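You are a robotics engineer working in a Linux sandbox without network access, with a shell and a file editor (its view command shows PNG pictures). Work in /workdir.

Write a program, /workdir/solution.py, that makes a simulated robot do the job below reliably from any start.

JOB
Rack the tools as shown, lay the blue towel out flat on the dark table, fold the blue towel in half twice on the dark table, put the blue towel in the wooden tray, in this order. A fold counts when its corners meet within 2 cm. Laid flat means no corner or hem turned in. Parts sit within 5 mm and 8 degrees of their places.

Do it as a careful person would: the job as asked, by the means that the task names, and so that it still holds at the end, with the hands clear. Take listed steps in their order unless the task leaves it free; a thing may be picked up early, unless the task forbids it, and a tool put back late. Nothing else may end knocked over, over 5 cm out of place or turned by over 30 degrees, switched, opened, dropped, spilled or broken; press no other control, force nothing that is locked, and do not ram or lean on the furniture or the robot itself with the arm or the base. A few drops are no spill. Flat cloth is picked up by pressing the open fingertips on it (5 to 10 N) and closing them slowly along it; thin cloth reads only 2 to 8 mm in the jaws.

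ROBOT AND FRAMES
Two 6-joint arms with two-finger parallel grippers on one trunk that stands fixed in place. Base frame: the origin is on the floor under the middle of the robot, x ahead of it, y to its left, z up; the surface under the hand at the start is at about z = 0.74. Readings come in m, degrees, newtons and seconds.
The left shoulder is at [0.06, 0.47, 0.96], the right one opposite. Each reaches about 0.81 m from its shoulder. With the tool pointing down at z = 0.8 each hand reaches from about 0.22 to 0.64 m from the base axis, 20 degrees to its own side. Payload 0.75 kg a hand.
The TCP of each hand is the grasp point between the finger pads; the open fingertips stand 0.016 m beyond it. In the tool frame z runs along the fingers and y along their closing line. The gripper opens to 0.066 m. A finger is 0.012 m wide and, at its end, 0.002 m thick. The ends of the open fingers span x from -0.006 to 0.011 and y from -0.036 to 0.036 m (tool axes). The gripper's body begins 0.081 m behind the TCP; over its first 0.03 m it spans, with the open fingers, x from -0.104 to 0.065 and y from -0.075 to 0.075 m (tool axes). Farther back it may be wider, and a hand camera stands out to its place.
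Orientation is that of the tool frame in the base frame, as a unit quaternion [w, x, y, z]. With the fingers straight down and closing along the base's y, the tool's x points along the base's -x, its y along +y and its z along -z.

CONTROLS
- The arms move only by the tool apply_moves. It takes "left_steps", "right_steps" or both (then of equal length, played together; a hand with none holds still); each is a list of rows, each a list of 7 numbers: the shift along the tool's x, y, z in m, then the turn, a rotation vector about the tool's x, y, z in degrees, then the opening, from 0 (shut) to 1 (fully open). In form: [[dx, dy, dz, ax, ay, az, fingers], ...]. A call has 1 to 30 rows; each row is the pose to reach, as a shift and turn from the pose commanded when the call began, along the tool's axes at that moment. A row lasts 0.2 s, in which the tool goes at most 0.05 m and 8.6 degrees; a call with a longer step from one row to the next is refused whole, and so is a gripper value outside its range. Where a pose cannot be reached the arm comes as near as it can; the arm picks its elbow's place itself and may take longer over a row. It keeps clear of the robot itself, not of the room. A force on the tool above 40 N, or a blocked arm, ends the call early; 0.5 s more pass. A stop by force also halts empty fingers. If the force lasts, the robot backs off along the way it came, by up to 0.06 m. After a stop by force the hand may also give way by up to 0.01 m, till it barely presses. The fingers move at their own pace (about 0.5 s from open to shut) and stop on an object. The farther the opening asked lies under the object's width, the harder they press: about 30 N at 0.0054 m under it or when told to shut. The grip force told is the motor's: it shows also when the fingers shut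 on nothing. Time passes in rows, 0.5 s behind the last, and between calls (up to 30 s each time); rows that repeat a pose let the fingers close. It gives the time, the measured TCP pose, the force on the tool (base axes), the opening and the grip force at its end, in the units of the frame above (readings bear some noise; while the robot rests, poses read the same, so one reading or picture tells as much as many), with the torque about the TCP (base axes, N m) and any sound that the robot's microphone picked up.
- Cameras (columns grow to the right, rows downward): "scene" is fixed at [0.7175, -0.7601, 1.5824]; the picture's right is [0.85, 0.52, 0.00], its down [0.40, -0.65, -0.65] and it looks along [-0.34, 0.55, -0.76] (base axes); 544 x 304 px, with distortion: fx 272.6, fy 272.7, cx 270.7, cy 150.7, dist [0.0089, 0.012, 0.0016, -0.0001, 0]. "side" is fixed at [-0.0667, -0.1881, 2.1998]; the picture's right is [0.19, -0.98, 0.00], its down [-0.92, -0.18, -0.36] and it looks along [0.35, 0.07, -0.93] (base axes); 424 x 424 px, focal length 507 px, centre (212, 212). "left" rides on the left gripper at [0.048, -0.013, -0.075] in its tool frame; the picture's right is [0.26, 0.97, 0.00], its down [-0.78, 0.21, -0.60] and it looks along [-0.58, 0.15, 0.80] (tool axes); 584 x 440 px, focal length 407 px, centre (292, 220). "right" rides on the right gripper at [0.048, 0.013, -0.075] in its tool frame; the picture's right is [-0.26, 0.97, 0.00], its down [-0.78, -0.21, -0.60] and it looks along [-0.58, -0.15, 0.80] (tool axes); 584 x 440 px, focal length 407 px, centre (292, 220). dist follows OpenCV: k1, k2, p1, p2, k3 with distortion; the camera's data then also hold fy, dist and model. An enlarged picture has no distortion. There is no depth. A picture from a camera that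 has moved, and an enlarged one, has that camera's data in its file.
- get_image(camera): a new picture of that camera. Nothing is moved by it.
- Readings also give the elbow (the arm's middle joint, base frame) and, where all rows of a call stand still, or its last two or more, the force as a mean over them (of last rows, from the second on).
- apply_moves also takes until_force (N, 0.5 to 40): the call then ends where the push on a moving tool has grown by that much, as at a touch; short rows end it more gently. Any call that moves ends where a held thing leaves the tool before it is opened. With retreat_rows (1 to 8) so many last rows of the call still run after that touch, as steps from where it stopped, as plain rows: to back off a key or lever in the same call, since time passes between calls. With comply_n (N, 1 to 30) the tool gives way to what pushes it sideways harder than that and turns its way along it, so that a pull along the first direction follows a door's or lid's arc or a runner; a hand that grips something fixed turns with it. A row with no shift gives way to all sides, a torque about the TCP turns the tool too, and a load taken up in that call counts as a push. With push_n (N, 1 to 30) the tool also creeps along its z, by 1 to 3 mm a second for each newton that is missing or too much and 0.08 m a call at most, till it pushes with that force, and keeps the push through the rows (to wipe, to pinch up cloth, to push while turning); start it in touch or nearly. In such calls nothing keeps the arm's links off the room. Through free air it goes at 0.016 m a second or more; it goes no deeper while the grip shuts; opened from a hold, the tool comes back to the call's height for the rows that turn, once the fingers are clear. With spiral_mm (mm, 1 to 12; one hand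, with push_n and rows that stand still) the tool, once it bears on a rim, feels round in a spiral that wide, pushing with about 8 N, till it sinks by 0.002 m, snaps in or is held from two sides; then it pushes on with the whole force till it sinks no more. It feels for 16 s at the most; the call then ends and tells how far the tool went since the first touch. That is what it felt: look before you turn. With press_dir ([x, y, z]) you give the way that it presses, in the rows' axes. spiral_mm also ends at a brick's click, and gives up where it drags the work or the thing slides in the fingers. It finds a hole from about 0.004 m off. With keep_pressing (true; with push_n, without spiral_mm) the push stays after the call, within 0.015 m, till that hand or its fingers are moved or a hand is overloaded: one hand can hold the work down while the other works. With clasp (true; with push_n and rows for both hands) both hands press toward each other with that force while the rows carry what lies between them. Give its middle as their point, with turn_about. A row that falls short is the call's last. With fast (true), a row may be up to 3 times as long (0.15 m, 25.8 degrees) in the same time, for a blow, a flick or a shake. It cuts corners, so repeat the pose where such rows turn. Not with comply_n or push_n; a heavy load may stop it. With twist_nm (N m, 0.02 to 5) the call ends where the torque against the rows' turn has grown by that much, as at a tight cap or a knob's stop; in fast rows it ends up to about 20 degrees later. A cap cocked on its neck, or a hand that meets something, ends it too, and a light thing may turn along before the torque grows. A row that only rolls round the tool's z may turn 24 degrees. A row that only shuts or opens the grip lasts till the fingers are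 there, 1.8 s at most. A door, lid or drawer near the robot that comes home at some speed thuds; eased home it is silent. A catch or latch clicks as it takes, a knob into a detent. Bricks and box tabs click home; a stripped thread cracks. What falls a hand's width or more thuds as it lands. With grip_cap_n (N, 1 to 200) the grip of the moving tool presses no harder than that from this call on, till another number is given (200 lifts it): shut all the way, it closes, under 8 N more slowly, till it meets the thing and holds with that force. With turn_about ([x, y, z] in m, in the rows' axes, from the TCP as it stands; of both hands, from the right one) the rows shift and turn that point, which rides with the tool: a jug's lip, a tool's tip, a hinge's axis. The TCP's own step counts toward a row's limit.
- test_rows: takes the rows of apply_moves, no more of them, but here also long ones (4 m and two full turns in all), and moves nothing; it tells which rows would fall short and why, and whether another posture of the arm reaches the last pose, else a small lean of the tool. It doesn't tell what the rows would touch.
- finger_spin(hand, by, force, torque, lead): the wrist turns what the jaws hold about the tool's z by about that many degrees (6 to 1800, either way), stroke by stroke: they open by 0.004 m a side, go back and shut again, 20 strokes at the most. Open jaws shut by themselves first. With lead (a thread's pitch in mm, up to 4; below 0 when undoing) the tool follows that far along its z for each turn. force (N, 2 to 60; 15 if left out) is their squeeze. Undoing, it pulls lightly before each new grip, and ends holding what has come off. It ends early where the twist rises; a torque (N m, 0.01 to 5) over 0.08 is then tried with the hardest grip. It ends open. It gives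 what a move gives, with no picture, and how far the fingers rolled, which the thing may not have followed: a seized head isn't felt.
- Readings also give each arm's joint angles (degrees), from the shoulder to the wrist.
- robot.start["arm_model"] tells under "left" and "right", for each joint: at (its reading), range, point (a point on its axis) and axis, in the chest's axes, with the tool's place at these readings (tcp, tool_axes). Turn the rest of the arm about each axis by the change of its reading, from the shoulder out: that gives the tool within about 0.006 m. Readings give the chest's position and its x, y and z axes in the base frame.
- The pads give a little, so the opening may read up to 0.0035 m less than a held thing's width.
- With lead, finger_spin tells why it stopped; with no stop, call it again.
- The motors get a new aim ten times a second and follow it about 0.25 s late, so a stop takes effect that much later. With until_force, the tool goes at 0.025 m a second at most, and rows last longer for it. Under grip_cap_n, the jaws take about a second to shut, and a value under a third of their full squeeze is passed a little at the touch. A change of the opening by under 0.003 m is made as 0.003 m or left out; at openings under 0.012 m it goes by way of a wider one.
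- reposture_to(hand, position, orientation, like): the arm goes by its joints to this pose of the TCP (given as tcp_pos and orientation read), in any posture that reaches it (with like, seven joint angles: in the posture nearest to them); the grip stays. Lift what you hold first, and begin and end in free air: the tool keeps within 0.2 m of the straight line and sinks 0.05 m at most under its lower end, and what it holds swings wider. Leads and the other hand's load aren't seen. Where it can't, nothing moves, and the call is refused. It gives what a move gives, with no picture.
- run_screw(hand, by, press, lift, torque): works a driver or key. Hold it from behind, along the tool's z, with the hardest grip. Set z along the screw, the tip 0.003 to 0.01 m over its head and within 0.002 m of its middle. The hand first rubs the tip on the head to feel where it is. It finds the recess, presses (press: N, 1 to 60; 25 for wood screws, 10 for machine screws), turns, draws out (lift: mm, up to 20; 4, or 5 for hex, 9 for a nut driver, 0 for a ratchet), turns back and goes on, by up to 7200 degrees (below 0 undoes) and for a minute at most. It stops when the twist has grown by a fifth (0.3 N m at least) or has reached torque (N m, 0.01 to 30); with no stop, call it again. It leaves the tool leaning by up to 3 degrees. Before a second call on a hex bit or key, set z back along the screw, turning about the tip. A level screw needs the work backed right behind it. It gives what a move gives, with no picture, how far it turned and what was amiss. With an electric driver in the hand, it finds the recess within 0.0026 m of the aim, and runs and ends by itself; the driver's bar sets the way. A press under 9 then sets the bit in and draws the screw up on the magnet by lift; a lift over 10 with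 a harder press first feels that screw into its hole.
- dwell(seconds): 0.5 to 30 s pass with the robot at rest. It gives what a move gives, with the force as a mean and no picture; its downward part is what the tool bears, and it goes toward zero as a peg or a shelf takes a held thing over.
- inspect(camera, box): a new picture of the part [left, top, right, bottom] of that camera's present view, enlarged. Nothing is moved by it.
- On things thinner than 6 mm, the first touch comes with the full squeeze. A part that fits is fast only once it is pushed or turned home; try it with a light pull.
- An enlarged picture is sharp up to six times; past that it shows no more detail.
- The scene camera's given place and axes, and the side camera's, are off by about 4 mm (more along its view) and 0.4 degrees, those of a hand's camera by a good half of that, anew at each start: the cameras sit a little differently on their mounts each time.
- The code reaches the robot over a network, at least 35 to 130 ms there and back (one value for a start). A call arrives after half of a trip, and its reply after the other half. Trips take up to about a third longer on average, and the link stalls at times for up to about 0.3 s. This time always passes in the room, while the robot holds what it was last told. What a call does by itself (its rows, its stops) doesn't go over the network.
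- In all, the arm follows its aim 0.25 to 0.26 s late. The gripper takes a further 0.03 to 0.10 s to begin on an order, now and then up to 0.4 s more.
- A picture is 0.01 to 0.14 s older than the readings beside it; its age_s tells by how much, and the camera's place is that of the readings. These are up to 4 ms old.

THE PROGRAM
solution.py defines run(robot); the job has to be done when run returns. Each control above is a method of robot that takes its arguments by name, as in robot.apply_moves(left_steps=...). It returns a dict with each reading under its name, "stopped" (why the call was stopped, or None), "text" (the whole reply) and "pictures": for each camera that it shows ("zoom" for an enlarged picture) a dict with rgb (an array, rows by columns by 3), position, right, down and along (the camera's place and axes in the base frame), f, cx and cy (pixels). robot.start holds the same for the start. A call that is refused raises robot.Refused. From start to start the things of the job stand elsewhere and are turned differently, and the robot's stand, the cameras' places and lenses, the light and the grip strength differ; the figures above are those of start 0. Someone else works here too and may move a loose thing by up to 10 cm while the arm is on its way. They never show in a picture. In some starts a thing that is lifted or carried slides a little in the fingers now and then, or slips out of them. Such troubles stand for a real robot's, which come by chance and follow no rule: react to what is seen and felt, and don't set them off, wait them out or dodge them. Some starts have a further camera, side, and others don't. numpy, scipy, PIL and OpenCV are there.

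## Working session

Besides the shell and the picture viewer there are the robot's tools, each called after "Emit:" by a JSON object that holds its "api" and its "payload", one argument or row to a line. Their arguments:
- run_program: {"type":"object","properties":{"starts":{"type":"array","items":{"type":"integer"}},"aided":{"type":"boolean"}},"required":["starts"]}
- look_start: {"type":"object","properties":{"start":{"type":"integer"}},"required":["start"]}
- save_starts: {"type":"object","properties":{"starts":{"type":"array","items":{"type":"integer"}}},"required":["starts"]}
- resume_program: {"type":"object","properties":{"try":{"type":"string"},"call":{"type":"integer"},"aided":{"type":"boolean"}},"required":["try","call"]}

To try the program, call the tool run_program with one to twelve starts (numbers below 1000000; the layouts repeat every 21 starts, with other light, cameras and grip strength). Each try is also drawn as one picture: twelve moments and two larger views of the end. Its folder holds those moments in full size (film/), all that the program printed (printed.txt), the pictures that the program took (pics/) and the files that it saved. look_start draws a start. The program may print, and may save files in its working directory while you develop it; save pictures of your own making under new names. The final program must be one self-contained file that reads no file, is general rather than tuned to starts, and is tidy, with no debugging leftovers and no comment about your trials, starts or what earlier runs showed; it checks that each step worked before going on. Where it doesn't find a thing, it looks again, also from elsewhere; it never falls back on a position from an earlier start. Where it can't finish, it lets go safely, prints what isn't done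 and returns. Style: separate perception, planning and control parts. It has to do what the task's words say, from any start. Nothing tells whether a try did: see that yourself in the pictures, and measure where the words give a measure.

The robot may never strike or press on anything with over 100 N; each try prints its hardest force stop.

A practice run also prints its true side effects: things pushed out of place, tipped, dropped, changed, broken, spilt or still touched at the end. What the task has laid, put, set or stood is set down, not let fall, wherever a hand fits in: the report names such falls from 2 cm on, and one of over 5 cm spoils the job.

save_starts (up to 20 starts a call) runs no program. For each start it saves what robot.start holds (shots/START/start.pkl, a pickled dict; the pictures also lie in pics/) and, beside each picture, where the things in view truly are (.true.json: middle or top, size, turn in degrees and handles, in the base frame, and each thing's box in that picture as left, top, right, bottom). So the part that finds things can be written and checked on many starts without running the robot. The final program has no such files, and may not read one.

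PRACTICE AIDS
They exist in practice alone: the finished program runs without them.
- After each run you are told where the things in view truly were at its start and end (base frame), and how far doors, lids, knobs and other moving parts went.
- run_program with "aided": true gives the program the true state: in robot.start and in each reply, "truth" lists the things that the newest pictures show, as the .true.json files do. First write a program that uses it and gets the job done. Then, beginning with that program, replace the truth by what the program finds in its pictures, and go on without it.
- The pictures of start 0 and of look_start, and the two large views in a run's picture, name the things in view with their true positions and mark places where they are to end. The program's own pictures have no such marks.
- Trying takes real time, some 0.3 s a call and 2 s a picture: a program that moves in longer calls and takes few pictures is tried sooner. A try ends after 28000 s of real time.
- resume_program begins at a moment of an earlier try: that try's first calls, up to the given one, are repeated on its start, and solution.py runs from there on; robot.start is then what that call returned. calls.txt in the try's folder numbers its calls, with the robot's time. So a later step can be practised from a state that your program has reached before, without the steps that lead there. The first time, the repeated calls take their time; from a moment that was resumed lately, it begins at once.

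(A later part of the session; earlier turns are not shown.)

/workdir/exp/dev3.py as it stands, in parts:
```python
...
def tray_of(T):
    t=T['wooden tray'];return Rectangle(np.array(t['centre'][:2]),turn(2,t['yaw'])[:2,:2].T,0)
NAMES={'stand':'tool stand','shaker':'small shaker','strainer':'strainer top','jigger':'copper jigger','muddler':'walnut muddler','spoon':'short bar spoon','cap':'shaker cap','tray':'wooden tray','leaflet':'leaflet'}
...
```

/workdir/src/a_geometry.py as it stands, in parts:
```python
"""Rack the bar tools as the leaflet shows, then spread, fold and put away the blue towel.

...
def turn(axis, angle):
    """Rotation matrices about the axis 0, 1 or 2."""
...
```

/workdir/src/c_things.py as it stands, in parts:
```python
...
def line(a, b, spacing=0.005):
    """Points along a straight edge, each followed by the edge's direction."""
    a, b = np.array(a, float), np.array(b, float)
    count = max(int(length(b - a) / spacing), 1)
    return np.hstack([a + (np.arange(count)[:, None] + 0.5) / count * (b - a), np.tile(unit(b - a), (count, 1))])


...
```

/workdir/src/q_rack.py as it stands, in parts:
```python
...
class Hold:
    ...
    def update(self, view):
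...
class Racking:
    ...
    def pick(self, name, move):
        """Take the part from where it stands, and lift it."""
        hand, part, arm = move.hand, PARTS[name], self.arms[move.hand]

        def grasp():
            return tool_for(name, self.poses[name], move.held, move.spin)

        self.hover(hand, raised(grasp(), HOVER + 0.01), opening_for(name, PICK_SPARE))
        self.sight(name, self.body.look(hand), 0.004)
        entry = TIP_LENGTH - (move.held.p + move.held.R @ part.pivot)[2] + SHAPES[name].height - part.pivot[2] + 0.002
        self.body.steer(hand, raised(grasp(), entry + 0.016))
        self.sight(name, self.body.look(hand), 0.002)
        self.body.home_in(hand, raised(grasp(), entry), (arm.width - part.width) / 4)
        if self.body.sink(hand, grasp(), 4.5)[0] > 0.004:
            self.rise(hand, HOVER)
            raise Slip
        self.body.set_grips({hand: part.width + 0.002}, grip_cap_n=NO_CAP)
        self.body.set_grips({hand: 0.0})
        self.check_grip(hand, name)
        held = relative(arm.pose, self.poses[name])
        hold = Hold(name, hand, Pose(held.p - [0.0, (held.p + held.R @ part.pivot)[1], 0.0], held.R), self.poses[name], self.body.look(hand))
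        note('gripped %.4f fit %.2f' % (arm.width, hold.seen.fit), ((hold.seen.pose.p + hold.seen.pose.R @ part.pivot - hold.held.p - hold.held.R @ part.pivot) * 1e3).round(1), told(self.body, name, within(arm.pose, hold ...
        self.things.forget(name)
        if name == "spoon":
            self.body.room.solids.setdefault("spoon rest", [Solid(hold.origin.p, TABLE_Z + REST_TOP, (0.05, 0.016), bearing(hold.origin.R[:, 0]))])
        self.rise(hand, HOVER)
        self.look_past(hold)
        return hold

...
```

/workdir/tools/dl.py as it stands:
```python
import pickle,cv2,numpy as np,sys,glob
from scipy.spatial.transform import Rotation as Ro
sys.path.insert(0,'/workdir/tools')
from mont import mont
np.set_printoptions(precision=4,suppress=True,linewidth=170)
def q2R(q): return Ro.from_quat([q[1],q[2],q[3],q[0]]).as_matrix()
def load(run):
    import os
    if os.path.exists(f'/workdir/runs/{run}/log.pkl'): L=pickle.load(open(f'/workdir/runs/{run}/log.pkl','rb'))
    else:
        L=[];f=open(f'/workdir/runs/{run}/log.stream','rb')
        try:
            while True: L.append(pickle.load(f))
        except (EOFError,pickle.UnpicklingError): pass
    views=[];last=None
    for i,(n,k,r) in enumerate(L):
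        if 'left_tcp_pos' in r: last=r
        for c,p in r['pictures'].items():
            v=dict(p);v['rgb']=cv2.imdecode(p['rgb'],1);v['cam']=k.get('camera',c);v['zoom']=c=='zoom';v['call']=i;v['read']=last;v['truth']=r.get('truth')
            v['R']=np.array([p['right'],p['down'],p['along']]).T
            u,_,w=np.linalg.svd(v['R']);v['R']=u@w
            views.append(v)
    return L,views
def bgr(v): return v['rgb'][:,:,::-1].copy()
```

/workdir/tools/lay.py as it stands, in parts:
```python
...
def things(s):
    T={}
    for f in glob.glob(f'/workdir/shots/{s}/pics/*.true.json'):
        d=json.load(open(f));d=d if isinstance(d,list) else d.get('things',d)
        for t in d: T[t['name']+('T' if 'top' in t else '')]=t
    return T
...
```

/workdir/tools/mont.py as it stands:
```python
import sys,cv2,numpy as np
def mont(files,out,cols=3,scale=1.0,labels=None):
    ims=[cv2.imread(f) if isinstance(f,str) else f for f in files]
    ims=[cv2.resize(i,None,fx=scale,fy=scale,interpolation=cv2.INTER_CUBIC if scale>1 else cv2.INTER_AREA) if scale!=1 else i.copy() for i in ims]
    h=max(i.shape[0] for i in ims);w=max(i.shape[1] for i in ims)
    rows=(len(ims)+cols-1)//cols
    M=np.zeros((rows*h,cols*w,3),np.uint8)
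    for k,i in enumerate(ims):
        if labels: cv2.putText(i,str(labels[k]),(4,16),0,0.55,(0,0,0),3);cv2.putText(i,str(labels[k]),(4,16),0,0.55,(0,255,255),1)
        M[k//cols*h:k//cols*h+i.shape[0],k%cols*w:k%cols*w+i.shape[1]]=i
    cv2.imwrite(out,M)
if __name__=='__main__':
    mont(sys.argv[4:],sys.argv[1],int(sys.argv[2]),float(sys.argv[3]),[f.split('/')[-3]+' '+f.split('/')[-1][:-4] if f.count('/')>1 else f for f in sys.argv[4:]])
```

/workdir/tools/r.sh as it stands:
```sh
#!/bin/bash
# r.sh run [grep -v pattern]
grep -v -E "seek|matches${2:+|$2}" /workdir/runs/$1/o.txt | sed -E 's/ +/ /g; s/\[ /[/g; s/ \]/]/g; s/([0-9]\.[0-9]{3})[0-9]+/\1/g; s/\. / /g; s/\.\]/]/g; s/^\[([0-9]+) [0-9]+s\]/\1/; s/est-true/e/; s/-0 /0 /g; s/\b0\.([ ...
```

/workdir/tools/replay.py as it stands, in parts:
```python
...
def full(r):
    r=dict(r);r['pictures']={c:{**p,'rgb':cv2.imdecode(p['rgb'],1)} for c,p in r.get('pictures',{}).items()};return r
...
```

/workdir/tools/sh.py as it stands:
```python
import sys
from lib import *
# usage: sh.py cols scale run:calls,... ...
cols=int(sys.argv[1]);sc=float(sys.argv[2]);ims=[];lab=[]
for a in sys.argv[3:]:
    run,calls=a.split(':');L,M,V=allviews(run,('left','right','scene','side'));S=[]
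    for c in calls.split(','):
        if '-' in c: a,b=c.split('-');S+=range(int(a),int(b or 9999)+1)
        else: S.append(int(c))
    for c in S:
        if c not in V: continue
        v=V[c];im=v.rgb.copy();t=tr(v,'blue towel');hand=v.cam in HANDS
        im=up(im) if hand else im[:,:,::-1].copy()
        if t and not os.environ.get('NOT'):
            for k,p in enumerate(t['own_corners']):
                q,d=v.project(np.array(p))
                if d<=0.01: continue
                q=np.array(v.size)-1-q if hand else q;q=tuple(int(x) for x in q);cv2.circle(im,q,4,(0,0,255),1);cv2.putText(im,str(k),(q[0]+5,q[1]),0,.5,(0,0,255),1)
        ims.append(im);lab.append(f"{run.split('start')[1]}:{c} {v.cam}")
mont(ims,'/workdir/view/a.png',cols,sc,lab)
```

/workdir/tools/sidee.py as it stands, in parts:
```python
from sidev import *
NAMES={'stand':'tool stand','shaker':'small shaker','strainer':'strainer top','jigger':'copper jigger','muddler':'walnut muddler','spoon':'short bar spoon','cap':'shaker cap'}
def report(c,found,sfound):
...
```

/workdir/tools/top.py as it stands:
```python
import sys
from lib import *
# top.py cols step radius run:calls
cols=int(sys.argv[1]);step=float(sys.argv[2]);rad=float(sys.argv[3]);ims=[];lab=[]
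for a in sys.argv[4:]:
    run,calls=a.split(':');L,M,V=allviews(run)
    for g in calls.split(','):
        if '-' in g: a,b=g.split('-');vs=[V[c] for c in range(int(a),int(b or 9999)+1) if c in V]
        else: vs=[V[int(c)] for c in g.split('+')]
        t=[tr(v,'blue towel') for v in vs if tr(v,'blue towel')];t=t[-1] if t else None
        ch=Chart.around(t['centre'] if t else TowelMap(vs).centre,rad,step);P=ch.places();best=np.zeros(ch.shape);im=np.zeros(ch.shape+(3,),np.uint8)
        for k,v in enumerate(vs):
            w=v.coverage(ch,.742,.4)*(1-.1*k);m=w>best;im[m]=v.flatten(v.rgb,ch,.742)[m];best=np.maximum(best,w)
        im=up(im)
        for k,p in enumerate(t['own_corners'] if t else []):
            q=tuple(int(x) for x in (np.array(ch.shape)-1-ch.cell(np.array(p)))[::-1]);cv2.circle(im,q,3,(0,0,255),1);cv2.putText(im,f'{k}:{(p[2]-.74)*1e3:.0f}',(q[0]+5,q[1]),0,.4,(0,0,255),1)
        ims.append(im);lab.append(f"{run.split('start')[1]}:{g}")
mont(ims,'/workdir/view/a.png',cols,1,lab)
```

```bash
cd /workdir/tools && cat laid.py opn.py lib.py; python3 opn.py 042; ls ../runs | tr '\n' ' '
```

```text
import re,sys,glob,numpy as np
def cs(l): return np.array([list(map(int,g.split())) for g in re.findall(r'\[\s*(-?\d+\s+-?\d+\s+\d+)\s*\]',l)][:4],float)
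for f in sorted(glob.glob(f'/workdir/runs/{sys.argv[1]}_*/o.txt')):
    Ls=open(f).read().split('FLAT')[0].split('\n');kind='';last=None
    for i,l in enumerate(Ls):
        if '] hems' in l: kind='again'
        if '] wing' in l: kind='wing'
        if '] tip' in l: kind=''
        if '] pinched' in l: w=l.split('pinched')[1]
        if '] laid' in l and kind:
            C=cs(l);tips=np.array([[float(x) for x in g.split(',')] for g in re.findall(r'array\(\[([^\]]*)\]',l)]);m=next((x for x in Ls[i:] if 'MAP' in x),None)
            if m is None or len(C)<4: continue
            D=cs(m);o=[];c=C[:,:2].mean(0)
            for t in tips:
                k=np.argmin(np.linalg.norm(C[:,:2]-t,axis=1));s=np.sign(t-c);opp=(k+2)%4
                o.append('%d at %s z%2d -> %s'%(k,((C[k,:2]-t)*s).round(),C[k,2]-740,((D[k,:2]-t)*s).round()))
            E=[np.linalg.norm(D[a]-D[b]) for a,b in ((0,1),(2,3),(0,3),(1,2))]
            print(f.split('start')[1][:-6],l[1:4],kind,'fwd' if tips[:,0].mean()>c[0] else 'back',*o,np.round(E),m[-4:])
import re,sys,glob,numpy as np
def cs(l): return np.array([list(map(int,g.split())) for g in re.findall(r'\[\s*(-?\d+\s+-?\d+\s+\d+)\s*\]',l)][:4],float)
R=[]
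for f in sorted(sum((glob.glob(f'/workdir/runs/{p}_*/o.txt') for p in sys.argv[1:]),[])):
    Ls=open(f).read().split('FLAT')[0].split('\n')
    for i,l in enumerate(Ls):
        if '] wing' in l and not any('] wing' in x for x in Ls[i-2:i]):
            d=next((x for x in Ls[i::-1] if '] down' in x),None);m=next((x for x in Ls[i:] if 'MAP' in x),None)
            if not(d and m): continue
            C=cs(d);tips=np.array([[float(x) for x in g.split(',')] for g in re.findall(r'array\(\[([^\]]*)\]',d)])
            if len(tips)<2: continue
            D=np.linalg.norm(C[None,:,:2]-tips[:,None],axis=2);k=D.argmin(1)
            n=np.array([(tips[0]-tips[1])[1],-(tips[0]-tips[1])[0]]);n/=np.linalg.norm(n)
            w=[abs((C[j,:2]-tips[0])@n) for j in ((k[0]+1)%4,(k[0]+3)%4)]
            R.append((f.split('/')[3][:3],f.split('start')[1][:-6],int(d[1:].split()[0]),'fwd' if tips[:,0].mean()>C[:,0].mean() else 'back',round(np.linalg.norm(tips[0]-tips[1])),D.min(1).round(),(k[0]-k[1])%4,np.round(w),d.split('open ')[1].split()[0],m.split()[-1]))
for r in sorted(R,key=lambda r:(r[0]>'040',r[4])): print(*r)
import sys,glob,os
os.environ.setdefault('OMP_NUM_THREADS','1');os.environ.setdefault('OPENBLAS_NUM_THREADS','1')
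sys.path.insert(0,'/workdir/tools')
from dl import *
for f in sorted(glob.glob('/workdir/src/*.py')): exec(compile(open(f).read(),f,'exec'))
def start_of(L):
    s=dict(L[0][2]);s['pictures']={c:{**p,'rgb':cv2.imdecode(p['rgb'],1)} for c,p in s['pictures'].items()};return s
def models_of(L):
    s=start_of(L);return {h:ArmModel(h,s) for h in HANDS}
def mkview(v,models):
    h=v['cam'];V=View(v,models.get(h),v['read'][h+'_gripper_width'] if h in HANDS else 0);V.call=v['call'];V.cam=h;V.truth=v.get('truth');V.read=v['read'];return V

def allviews(run,cams=HANDS):
    L,V=load(run);M=models_of(L)
    e=[r['errors'] for _,_,r in L if 'errors' in r]
    if e:
        for h in HANDS: M[h].errors=e[-1][h]
    elif os.path.exists(f'/workdir/runs/{run}/cal.pkl'):
        for h,x in pickle.load(open(f'/workdir/runs/{run}/cal.pkl','rb')).items(): M[h].errors=x
    return L,M,{v['call']:mkview(v,M) for v in V if v['cam'] in cams and v['call']>0 and not v['zoom']}
def tr(v,name):
    for t in v.truth or []:
        if t['name']==name and 'top' not in t: return t
def up(im): return np.ascontiguousarray(im[::-1,::-1,::-1] if im.ndim==3 else im[::-1,::-1])
def truth(L,last=False):
    T={}
    for _,_,r in (L if last else L[::-1]):
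        for t in r.get('truth') or []: T[t['name']+('T' if 'top' in t else '')]=t
    return T
042 35 46 back 247 [10. 19.] 2 [183. 161.] 0.43 0.87
042 14 64 back 248 [26. 12.] 2 [185. 192.] 0.45 0.51
042 25 87 back 272 [24.  5.] 2 [121.  42.] 0.41 0.46
042 89 114 back 278 [27. 40.] 2 [44. 31.] 0.24 0.26
042 68 38 fwd 279 [28. 40.] 1 [0. 2.] 0.37 0.38
042 56 67 fwd 280 [14.  8.] 2 [158. 102.] 0.42 0.98
042 98 74 back 280 [40. 32.] 2 [204. 169.] 0.49 0.93
042 89 64 back 281 [31. 15.] 2 [ 36. 167.] 0.37 0.4
042 25 38 back 282 [37. 35.] 2 [38. 50.] 0.29 0.3
042 26 36 back 282 [10.  8.] 1 [17.  0.] 0.4 0.49
042 5 39 back 282 [5. 6.] 1 [13.  6.] 0.47 0.49
042 5 138 fwd 285 [23.  4.] 2 [184.  58.] 0.48 0.92
042 14 125 back 286 [31. 18.] 2 [119. 153.] 0.36 0.37
042 26 167 back 286 [39. 42.] 2 [21. 83.] 0.33 0.39
042 26 119 fwd 287 [34. 15.] 2 [64. 77.] 0.25 0.28
042 4 84 fwd 287 [55. 39.] 2 [164. 215.] 0.5 0.53
042 35 162 fwd 289 [27. 17.] 2 [115. 195.] 0.44 0.46
042 68 86 fwd 290 [23. 28.] 2 [107. 185.] 0.44 0.88
042 77 89 fwd 290 [24. 14.] 2 [174.  98.] 0.51 0.99
042 47 36 back 291 [19. 15.] 2 [47. 71.] 0.35 0.37
042 5 89 fwd 291 [26. 29.] 2 [177. 147.] 0.41 0.43
042 68 188 fwd 291 [31.  4.] 2 [173.  72.] 0.34 0.39
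042 25 148 fwd 292 [26.  1.] 2 [186. 216.] 0.53 0.91
042 47 82 back 292 [30. 11.] 2 [159. 158.] 0.46 0.83
003_start0 004_start0 004_start1 004_start13 004_start4 005_start4 006_start0 007_start14 007_start18 007_start2 007_start5 007_start6 007_start7 008_start14 008_start18 008_start5 008_start7 009_start14 009_start3 009_start4 009_start5 010_start5 011_start5 012_start5 013_start5 014_start14 014_start26 014_start35 014_start5 015_start5 016_start14 016_start25 016_start26 016_start35 016_start4 016_start47 016_start5 016_start56 017_start5 018_start14 018_start25 018_start26 018_start35 018_start4 018_start47 018_start5 018_start56 019_start14 019_start18 019_start25 019_start26 019_start35 019_start4 019_start47 019_start5 019_start56 019_start7 020_start18 020_start25 020_start26 020_start4 020_start47 020_start5 020_start7 021_start35 022_start14 023_start14 024_start14 025_start14 026_start14 027_start14 028_start14 029_start14 030_start14 031_start14 032_start14 032_start18 032_start25 032_start26 032_start28 032_start35 032_start39 032_start4 032_start47 032_start5 032_start56 032_start7 033_start0 033_start1 033_start10 033_start11 033_start2 033_start3 033_start4 033_start5 033_start6 033_start7 033_start8 033_start9 034_start0 034_start11 034_start2 034_start20 034_start4 034_start7 035_start0 035_start20 035_start4 035_start7 036_start0 036_start20 036_start7 037_start11 037_start15 037_start18 037_start2 037_start20 037_start4 037_start7 037_start9 038_start11 038_start12 038_start13 038_start15 038_start18 038_start2 038_start3 038_start4 038_start7 038_start9 039_start11 039_start12 039_start13 039_start15 039_start2 039_start3 039_start7 039_start9 040_start11 040_start12 040_start13 040_start18 040_start20 040_start4 040_start6 040_start9 041_start4 041_start42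 041_start43 041_start48 041_start49 041_start50 041_start52 041_start58 041_start59 041_start61 041_start68 041_start77 042_start14 042_start25 042_start26 042_start35 042_start4 042_start47 042_start5 042_start56 042_start68 042_start77 042_start89 042_start98 043_start56 
```

View /workdir/start0/pics/000_scene.png

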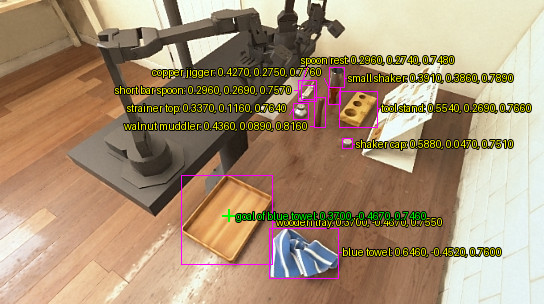

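```bash
cd /workdir/tools && rm -f ../view/a.png && python3 top.py 6 0.0016 0.24 042_start35:47-52 042_start14:65-70,126-131 042_start25:88-93,39-44,149-153 042_start89:115-120,65-70 042_start68:39-44,87-91,189-194 042_start56:68-72 042_start98:75-79 042_start26:37-42,168-173,120-125 042_start5:40-45,90-95 2>&1 | tail -3
```

```text
(no output)
```

View /workdir/view/a.png

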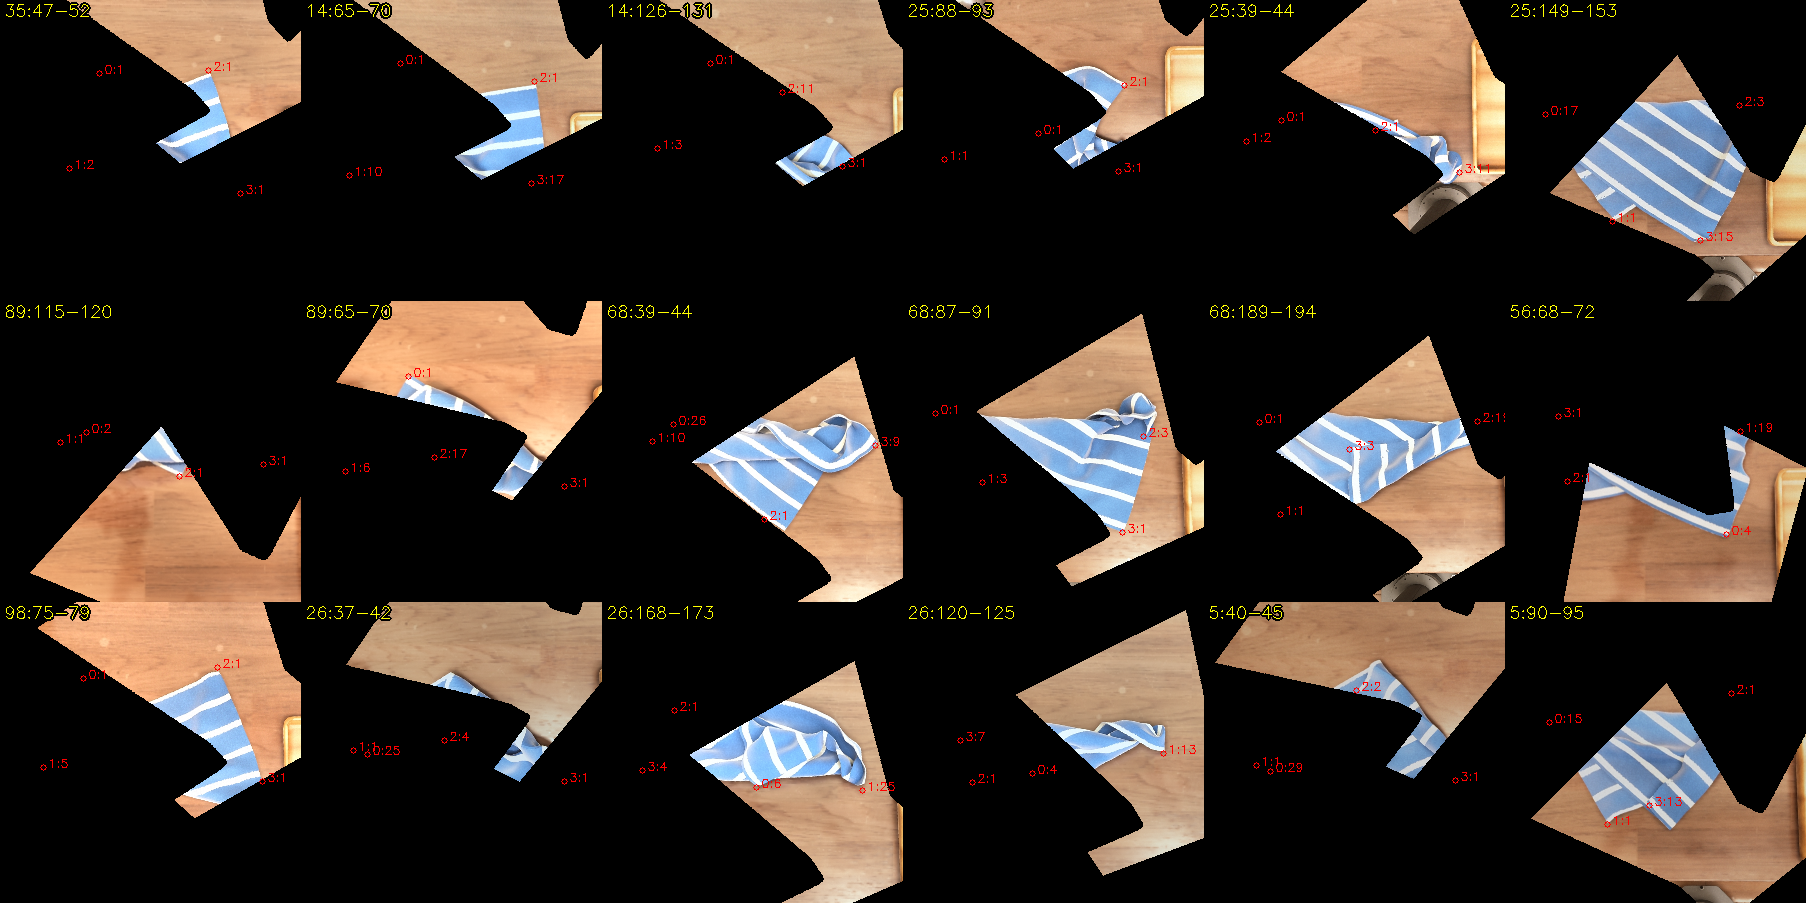

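```bash
cd /workdir/tools && for r in 032 020 019 042; do for d in ../runs/${r}_*; do echo -n "$(basename $d): "; grep -E "MAP|FLAT" $d/o.txt | sed -E 's/^\[([0-9]+) [0-9]+s\] MAP area ([0-9.]+).* open (.*)/\1:\3/; s/.*FLAT.*/FLAT/' | tr '\n' ' '; echo; done; done 2>&1 | cut -c1-200; sed -n '/def land_corners/,/def yaws/p;/def lay(/,/def set_down/p;/def let_go/,/def carry/p;/def lay_flat/,/def spread/p' ../runs/032_start14/solution.py | cut -c1-190; grep -n "^GRIP\|^PINCH" ../runs/032_start14/solution.py
```

```text
032_start14: 12:0.23 86:0.99 FLAT 114:0.56 146:0.31 173:0.28 
032_start18: 4:0.25 59:0.39 135:0.95 170:0.91 204:0.98 
032_start25: 4:0.2 49:0.16 124:0.9 158:0.78 
032_start26: 4:0.23 61:0.5 148:0.95 183:0.97 221:0.98 
032_start28: 25:0.19 76:0.35 139:0.41 172:0.33 200:0.46 
032_start35: 12:0.23 99:0.61 132:0.75 168:1.0 204:0.88 
032_start39: 25:0.25 99:0.97 135:0.99 170:0.93 
032_start4: 4:0.2 82:0.57 133:0.57 182:0.58 
032_start47: 4:0.23 78:0.61 151:0.89 188:0.98 
032_start5: 4:0.23 83:0.96 118:0.96 151:1.0 188:0.97 FLAT 218:0.57 248:0.29 275:0.29 
032_start56: 12:0.23 87:0.93 123:0.99 FLAT 151:0.52 183:0.3 209:0.27 
032_start7: 4:0.19 99:0.73 132:0.59 
020_start18: 4:0.25 
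020_start25: 4:0.2 
020_start26: 4:0.23 
020_start4: 4:0.2 
020_start47: 4:0.23 
020_start5: 4:0.23 
020_start7: 4:0.19 
019_start14: 4:0.23 87:0.96 118:0.97 142:0.96 166:0.97 197:0.95 
019_start18: 4:0.25 81:0.55 158:0.98 
019_start25: 4:0.2 82:0.52 
019_start26: 4:0.23 81:0.56 110:0.57 189:0.59 
019_start35: 4:0.23 41:0.38 94:0.42 146:0.5 
019_start4: 4:0.2 78:0.51 168:0.96 
019_start47: 4:0.23 83:0.59 124:0.6 
019_start5: 4:0.23 90:0.93 131:0.88 167:0.9 
019_start56: 4:0.23 55:0.55 113:0.48 165:0.31 
019_start7: 4:0.19 73:0.85 104:0.82 169:0.47 
042_start14: 12:0.23 30:0.24 91:0.51 143:0.37 
042_start25: 4:0.2 54:0.3 102:0.46 182:0.91 
042_start26: 4:0.23 55:0.49 83:0.49 135:0.28 183:0.39 
042_start35: 12:0.23 82:0.87 128:0.83 178:0.46 
042_start4: 4:0.2 116:0.53 
042_start47: 4:0.23 51:0.37 119:0.83 155:0.97 FLAT 186:0.52 221:0.32 247:0.29 
042_start5: 4:0.23 58:0.49 104:0.43 190:0.92 
042_start56: 12:0.23 119:0.98 FLAT 148:0.51 185:0.3 211:0.26 
042_start68: 4:0.23 53:0.38 123:0.88 157:0.81 203:0.39 
042_start77: 12:0.23 128:0.99 FLAT 156:0.52 190:0.31 216:0.27 
042_start89: 31:0.23 81:0.4 130:0.26 168:0.21 
042_start98: 39:0.23 108:0.93 155:0.87 185:0.97 FLAT 216:0.53 
    def let_go(self, hands, smooth=True, floor=CLOTH_Z):
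        """Open the fingers and draw them up."""
        if smooth:
            self.lower(hands, -0.001, floor=floor)
            self.body.press(hands, 5.0, 3)
            self.open_on_cloth(hands)
        else:
            self.body.set_grips(dict.fromkeys(hands, 0.025), grip_cap_n=NO_CAP)
        self.body.lift(hands, 0.09)

    def yaws(self, turned=0.0):
        return {hand: yaw_of(arm.aim.R) + turned for hand, arm in self.arms.items()}

    def carry(self, middle, z, apart, yaws, speed=0.15, hold=0, upright=False):
    def lay(self, yaws, end, way, drop, apart=np.zeros(2), run_in=0.06, floor=CLOTH_Z, wipe=False):
        """Let the cloth hang by its drop, then draw it down along the way so that the hands stop about the end."""
        hands = sorted(yaws)
        tips = np.array([self.arms[hand].fingertip[:2] for hand in hands])
        start = end - (drop + run_in) * way
        stations = [(start, drop + 0.06, apart), (start + 0.2 * run_in * way, drop + 0.005, apart), (end - drop * way, drop - 0.02, apart)]
        if wipe:
            start, abreast = end - way * (end[0] - BEFORE_TABLE) / way[0], np.array([0.0, length(apart)])
            height = min(drop - 0.05, length(end - start) - 0.11)
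            stations = [(start, drop + 0.08, abreast), (start, height, abreast), (end - (height + 0.025) * way, height, apart)]
        span = unit(tips[0] - tips[-1]) * min(length(tips[0] - tips[-1]), length(apart))
        for height, speed in ((0.05, 0.1), (drop + 0.09, 0.18)):
            self.carry(tips.mean(0), floor + height, span, {hand: self.yaws()[hand] for hand in hands}, speed)
        for n, (middle, height, span) in enumerate(stations):
            turned = wrap(bearing(span) - bearing(apart))
            self.carry(middle, floor + height, span, {hand: yaw + turned for hand, yaw in yaws.items()}, 0.12 if n else 0.15, hold=0 if n else 3)
            if n == 0: note('hung', corners(self.body.robot) if self.body.look('scene') else 0)  #DEV
        self.carry(end - 0.02 * way, floor + 0.025, apart, yaws, 0.10, upright=True)
        self.lower(hands, 0.007, 0.02 * way, floor)
        note('laid', corners(self.body.robot) if self.body.look('scene') else 0, [(self.arms[h].fingertip[:2] * 1e3).round() for h in hands])  #DEV

    def set_down(self, centre):
    def lay_flat(self, yaws, centre, way, hem):
        """Lay the towel down from the two hands that hold this length of a long edge."""
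        drop = np.hypot(TOWEL_SHORT - GRIP_INSET, TOWEL_LONG - hem)
        apart = (hem - 2 * GRIP_INSET) * across(way) * np.sign(way[0])
        self.lay(yaws, centre + (drop - TOWEL_SHORT / 2) * way, way, drop, apart, wipe=way[0] > 0)
        self.let_go(HANDS)

    def lay_again(self, towel, centre, way):
        """Take the best open stretch of a long edge by its ends, and lay the towel down from it with the same face up.

        Returns False if there is no such stretch within reach.
        """
        hems = [hem for hem in towel.hems() if hem.length > 0.25]
        note('hems', [(h.length, [(e.place, e.flaw) for e in h.ends]) for h in hems])  #DEV
        for hem in sorted(hems, key=lambda h: 0.02 * sum(end.flaw for end in h.ends) - min(h.length, TOWEL_LONG)):
            ends = dict(zip(HANDS, sorted(hem.ends, key=lambda end: -end.place @ across(way))))
            turns = {hand: wrap(bearing(-SIDE[hand] * across(way)) - bearing(end.long_edge)) for hand, end in ends.items()}
            found = self.plan({hand: (end.place + GRIP_MIDDLE * end.inward, end.inward, 0.0, turns[hand]) for hand, end in ends.items()}, anchored=True)
            if found is None:
                continue
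            self.pinch(found, anchored=True)
            forward = np.sign(across(ends["left"].long_edge) @ -ends["left"].inward)
            self.lay_flat({hand: self.yaws(turns[hand])[hand] for hand in HANDS}, centre, forward * way, min(hem.length, TOWEL_LONG))
            return True
        return False

    def spread(self, centre, way):
39:GRIPPER_BALLS = np.array([[x, y, -0.096, 0.018] for x in (-0.012, 0.012) for y in np.linspace(-0.06, 0.06, 6)]
857:PINCH_OPENING = 0.056
859:GRIP_DEPTH = 0.072  # from a corner's tip to the inner finger
860:GRIP_MIDDLE = GRIP_DEPTH - PINCH_OPENING / 2
863:GRIP_INSET = GRIP_DEPTH * np.sqrt(0.5)
```

```bash
cd /workdir/tools && rm -f ../view/a.png && a=""; for p in 032_start18:135 032_start18:170 032_start18:204 032_start25:124 032_start26:148 032_start26:183 032_start26:221 032_start35:204 032_start39:99 032_start39:135 032_start39:170 032_start47:151 032_start47:188 032_start5:83 032_start5:118 032_start5:151 032_start56:87 019_start14:87 019_start14:118 019_start14:142 019_start14:166 019_start14:197 019_start5:90 019_start5:131; do n=${p#*:}; a="$a ${p%:*}:$((n-5))-$n"; done; python3 top.py 6 0.0017 0.25 $a 2>&1 | tail -3;  grep -n "^GRIP\|^PINCH" ../runs/019_start14/solution.py
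```

```text
39:GRIPPER_BALLS = np.array([[x, y, -0.096, 0.018] for x in (-0.012, 0.012) for y in np.linspace(-0.06, 0.06, 6)]
818:PINCH_OPENING = 0.04
820:GRIP_DEPTH = 0.055  # from a corner's tip to the inner finger
822:GRIP_INSET = GRIP_DEPTH * np.sqrt(0.5)
```

View /workdir/view/a.png

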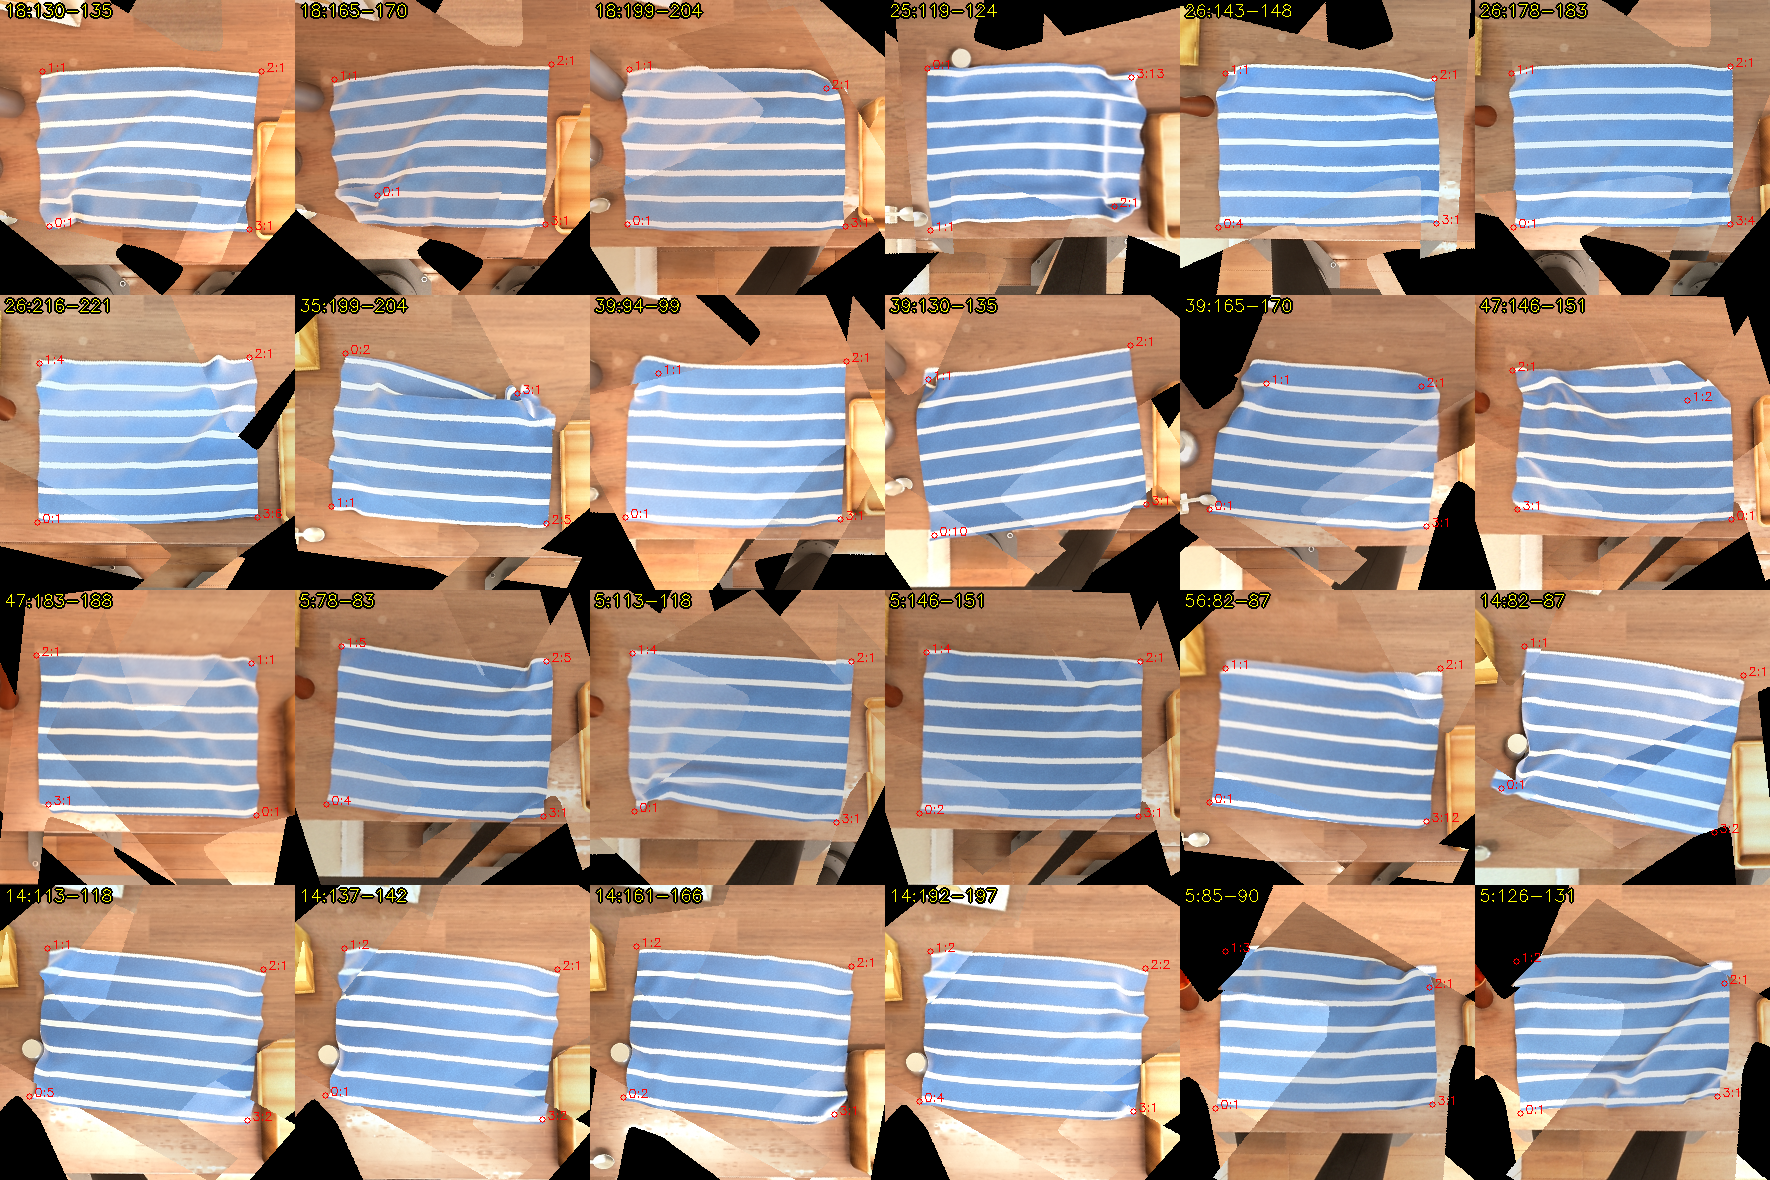

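```bash
cd /workdir/tools && cat lay.py; cat fake.py | head -60; cat > free.py <<'E'
from lib import *
from lay import things
ims=[]
for s in range(21):
    T=things(s);T.update(things(s+21) if s<19 else {})
    im=np.full((300,420,3),255,np.uint8)
    P=lambda p:(int(180-p[1]*330),int(290-(p[0]-.1)*330))
    for n,col in (('tool stand',(0,120,200)),('spoon rest',(0,0,0)),('wooden tray',(0,160,0)),('leaflet',(200,200,200)),('blue towel',(255,0,0))):
        if n not in T: continue
        t=T[n];c=np.array(t['centre'][:2]);R=turn(2,t.get('yaw',0))[:2,:2];h=np.array(t['size'][:2])/2
        cv2.polylines(im,[np.array([P(c+R@(h*k)) for k in ((1,1),(1,-1),(-1,-1),(-1,1))])],True,col,2)
    cv2.line(im,P((.26,.6)),P((.26,-.8)),(0,0,255));cv2.line(im,P((.26,0)),P((.56,0)),(0,0,255));cv2.line(im,P((.555,.18)),P((.555,-.18)),(0,0,255))
    t=T['wooden tray'];cv2.putText(im,'%.2f %.2f %.0f'%(*t['centre'][:2],t['yaw']),(200,290),0,.5,(0,0,0));ims.append(im)
mont(ims,'/workdir/view/a.png',6,.75,[str(s) for s in range(21)])
E
rm -f ../view/a.png; python3 free.py
```

```text
import json,glob,numpy as np,cv2
from mont import mont
def things(s):
    T={}
    for f in glob.glob(f'/workdir/shots/{s}/pics/*.true.json'):
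        d=json.load(open(f));d=d if isinstance(d,list) else d.get('things',d)
        for t in d: T[t['name']+('T' if 'top' in t else '')]=t
    return T
if __name__=='__main__':
  print(things(0))
# kinematic stand-in for smoke tests of motion code
from lib import *
class Fake:
    class Refused(Exception): pass
    def __init__(s,n):
        s.start=pickle.load(open(f'/workdir/shots/{n}/start.pkl','rb'));s.M={h:ArmModel(h,s.start) for h in HANDS};s.t=0
        s.P={h:Pose(np.array(s.start[h+'_tcp_pos']),q2R(s.start[h+'_orientation'])) for h in HANDS};s.w=dict.fromkeys(HANDS,.066);s.thick=.004
    def rep(s):
        r={'t':s.t,'stopped':None,'pictures':{},'text':''}
        for h in HANDS:
            x,y,z,w=Rotation.from_matrix(s.P[h].R).as_quat();q=s.M[h].inverse(s.P[h])
            r.update({h+'_tcp_pos':s.P[h].p,h+'_orientation':[w,x,y,z],h+'_force':[0,0,0],h+'_gripper_width':max(s.w[h],s.thick),h+'_finger_force':0,h+'_joint angles':np.insert(q,2,0)})
        return r
    def apply_moves(s,**k):
        for h in HANDS:
            if h+'_steps' in k:
                r=np.array(k[h+'_steps']);assert len(r)<=30;R=from_rotvec(np.vstack([[0,0,0],r[:,3:6]]));P=np.vstack([[0,0,0],r[:,:3]])
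                assert length(np.diff(P,axis=0)).max()<=.05 and length(to_rotvec(np.swapaxes(R[:-1],1,2)@R[1:])).max()<=8.6,'step'
                p,R0=s.P[h];q=s.M[h].inverse(Pose(p+P@R0.T,R0@R));e=s.M[h].ease(q).min()
                if e<-3: print('UNEASY',h,e,q[np.argmin(s.M[h].ease(q))])
                s.P[h]=Pose(p+R0@P[-1],R0@R[-1]);s.w[h]=r[-1,6]*.066
        s.t+=len(r)*.2+.5;return s.rep()
    def dwell(s,seconds): s.t+=seconds;return s.rep()
    def reposture_to(s,hand,position,orientation,like): s.P[hand]=Pose(np.array(position),q2R(orientation));return s.rep()
    def get_image(s,camera):
        p=dict(s.start['pictures'].get(camera))
        if camera in HANDS:
            m=s.M[camera];P=s.P[camera];R=P.R@m.mount.R;p.update(position=P.p+P.R@m.mount.p+m.camera_bias,right=R[:,0],down=R[:,1],along=R[:,2])
        return {'pictures':{camera:p}}Traceback (most recent call last):
  File "/workdir/tools/free.py", line 10, in <module>
    t=T[n];c=np.array(t['centre'][:2]);R=turn(2,t.get('yaw',0))[:2,:2];h=np.array(t['size'][:2])/2
                                                                                  ~^^^^^^^^
KeyError: 'size'
```

View /workdir/view/a.png

```text
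The path /workdir/view/a.png does not exist. Please provide a valid path.
```

```bash
cd /workdir/tools && sed -i "s/np.array(t\['size'\]\[:2\])/np.array(t.get('size',[.1,.1])[:2])/" free.py && python3 free.py
```

```text
(no output)
```

View /workdir/view/a.png

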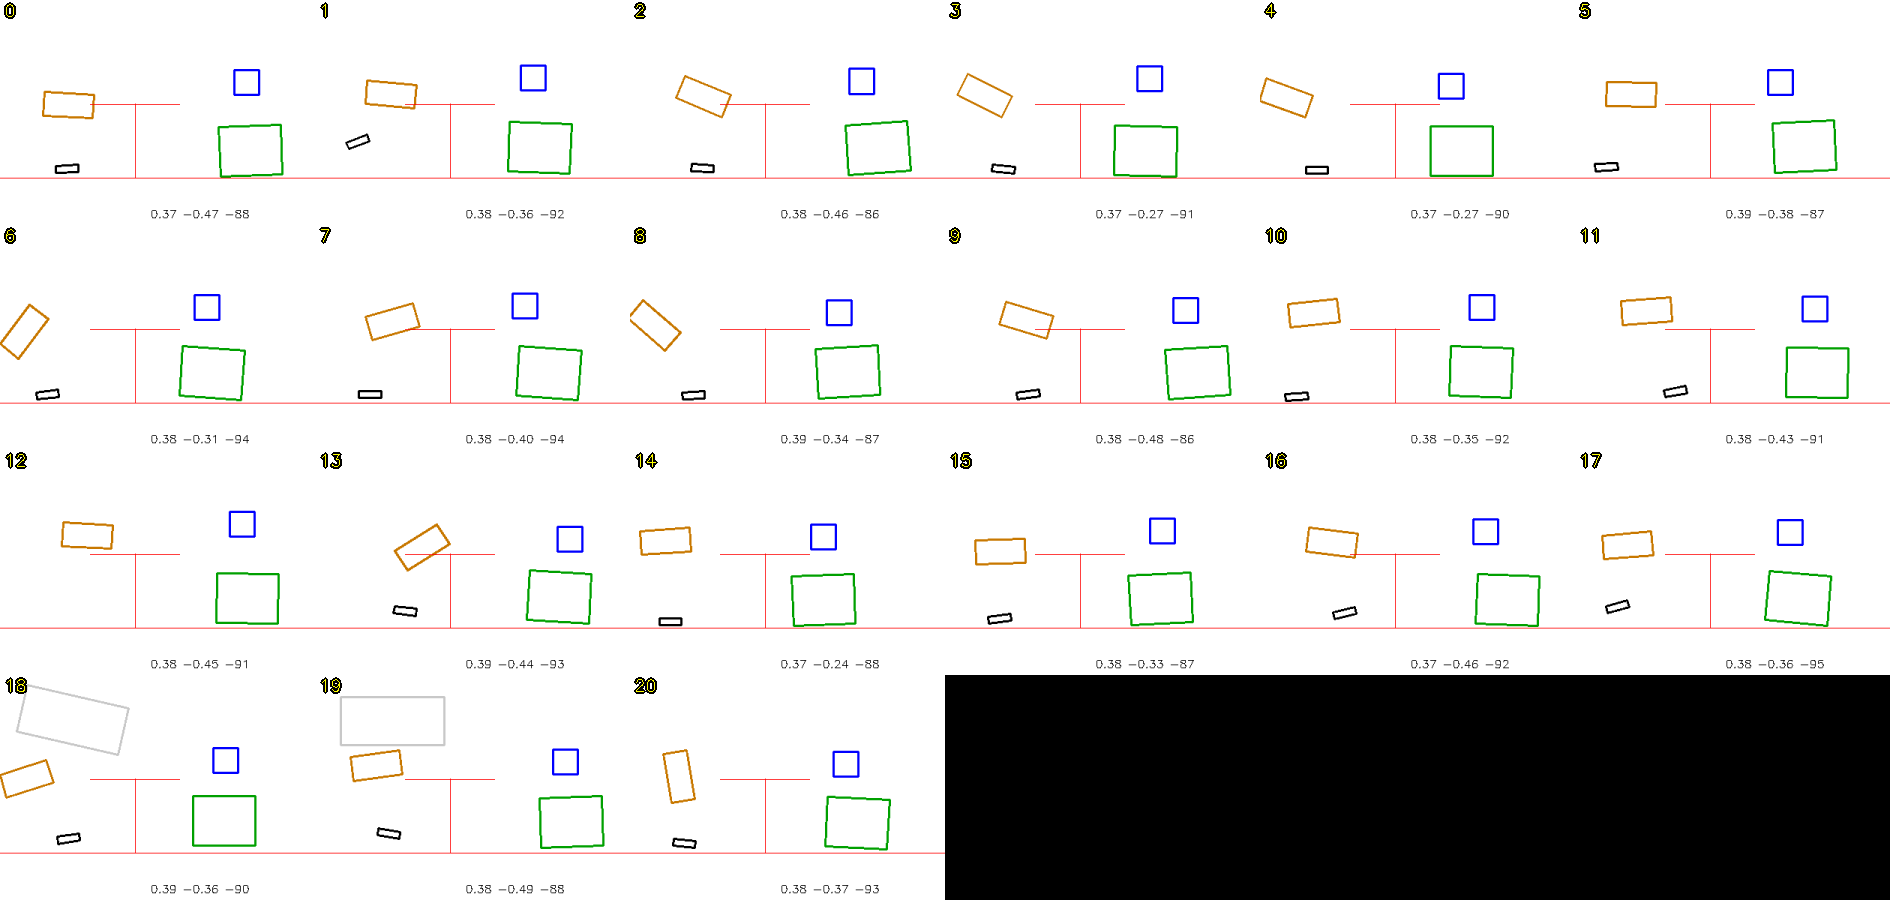

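```bash
cd /workdir/tools && W=260 ./r.sh 043_start56; rm -f ../view/a.png; python3 sh.py 3 .9 043_start56:1-
```

```text
7 MAP area .543 misfit .008 [.380 .143] [np.float64(.3), np.float64(.3), np.float64(.4), np.float64(.3)] [309 -110 746] [308 -111 741] [276 263 741] [277 257 743] open .51
14 pressed [.002 -.000 -.000] left pos [415.4 82.9 757.8] lag [-1 .5 3] F [-2.6 2.8 9.5] w .056 1.0
15 pinched left 3.1/24
16 gathered D01 5 D23 7 D03 349 D12 357 max 357
20 hang [.337 .081 1.024] [297 72 834] [304 89 822] [298 92 819] [287 96 832] open .11 D01 22 D23 17 D03 26 D12 7 max 26
25 hung [222 73 812] [251 47 806] [258 56 800] [260 60 803] open .14
30 down [305 58 761] [295 50 743] [293 54 741] [338 45 743] open .26 [array([494., 31])]
37 MAP area .284 misfit .012 [.199 .147] [np.float64(1.2), np.float64(.4), np.float64(.6), np.float64(.8)] [303 58 761] [294 49 743] [292 53 741] [337 45 743] open .27
37 KITE D01 22 D23 46 D03 41 D12 5 max 46
```

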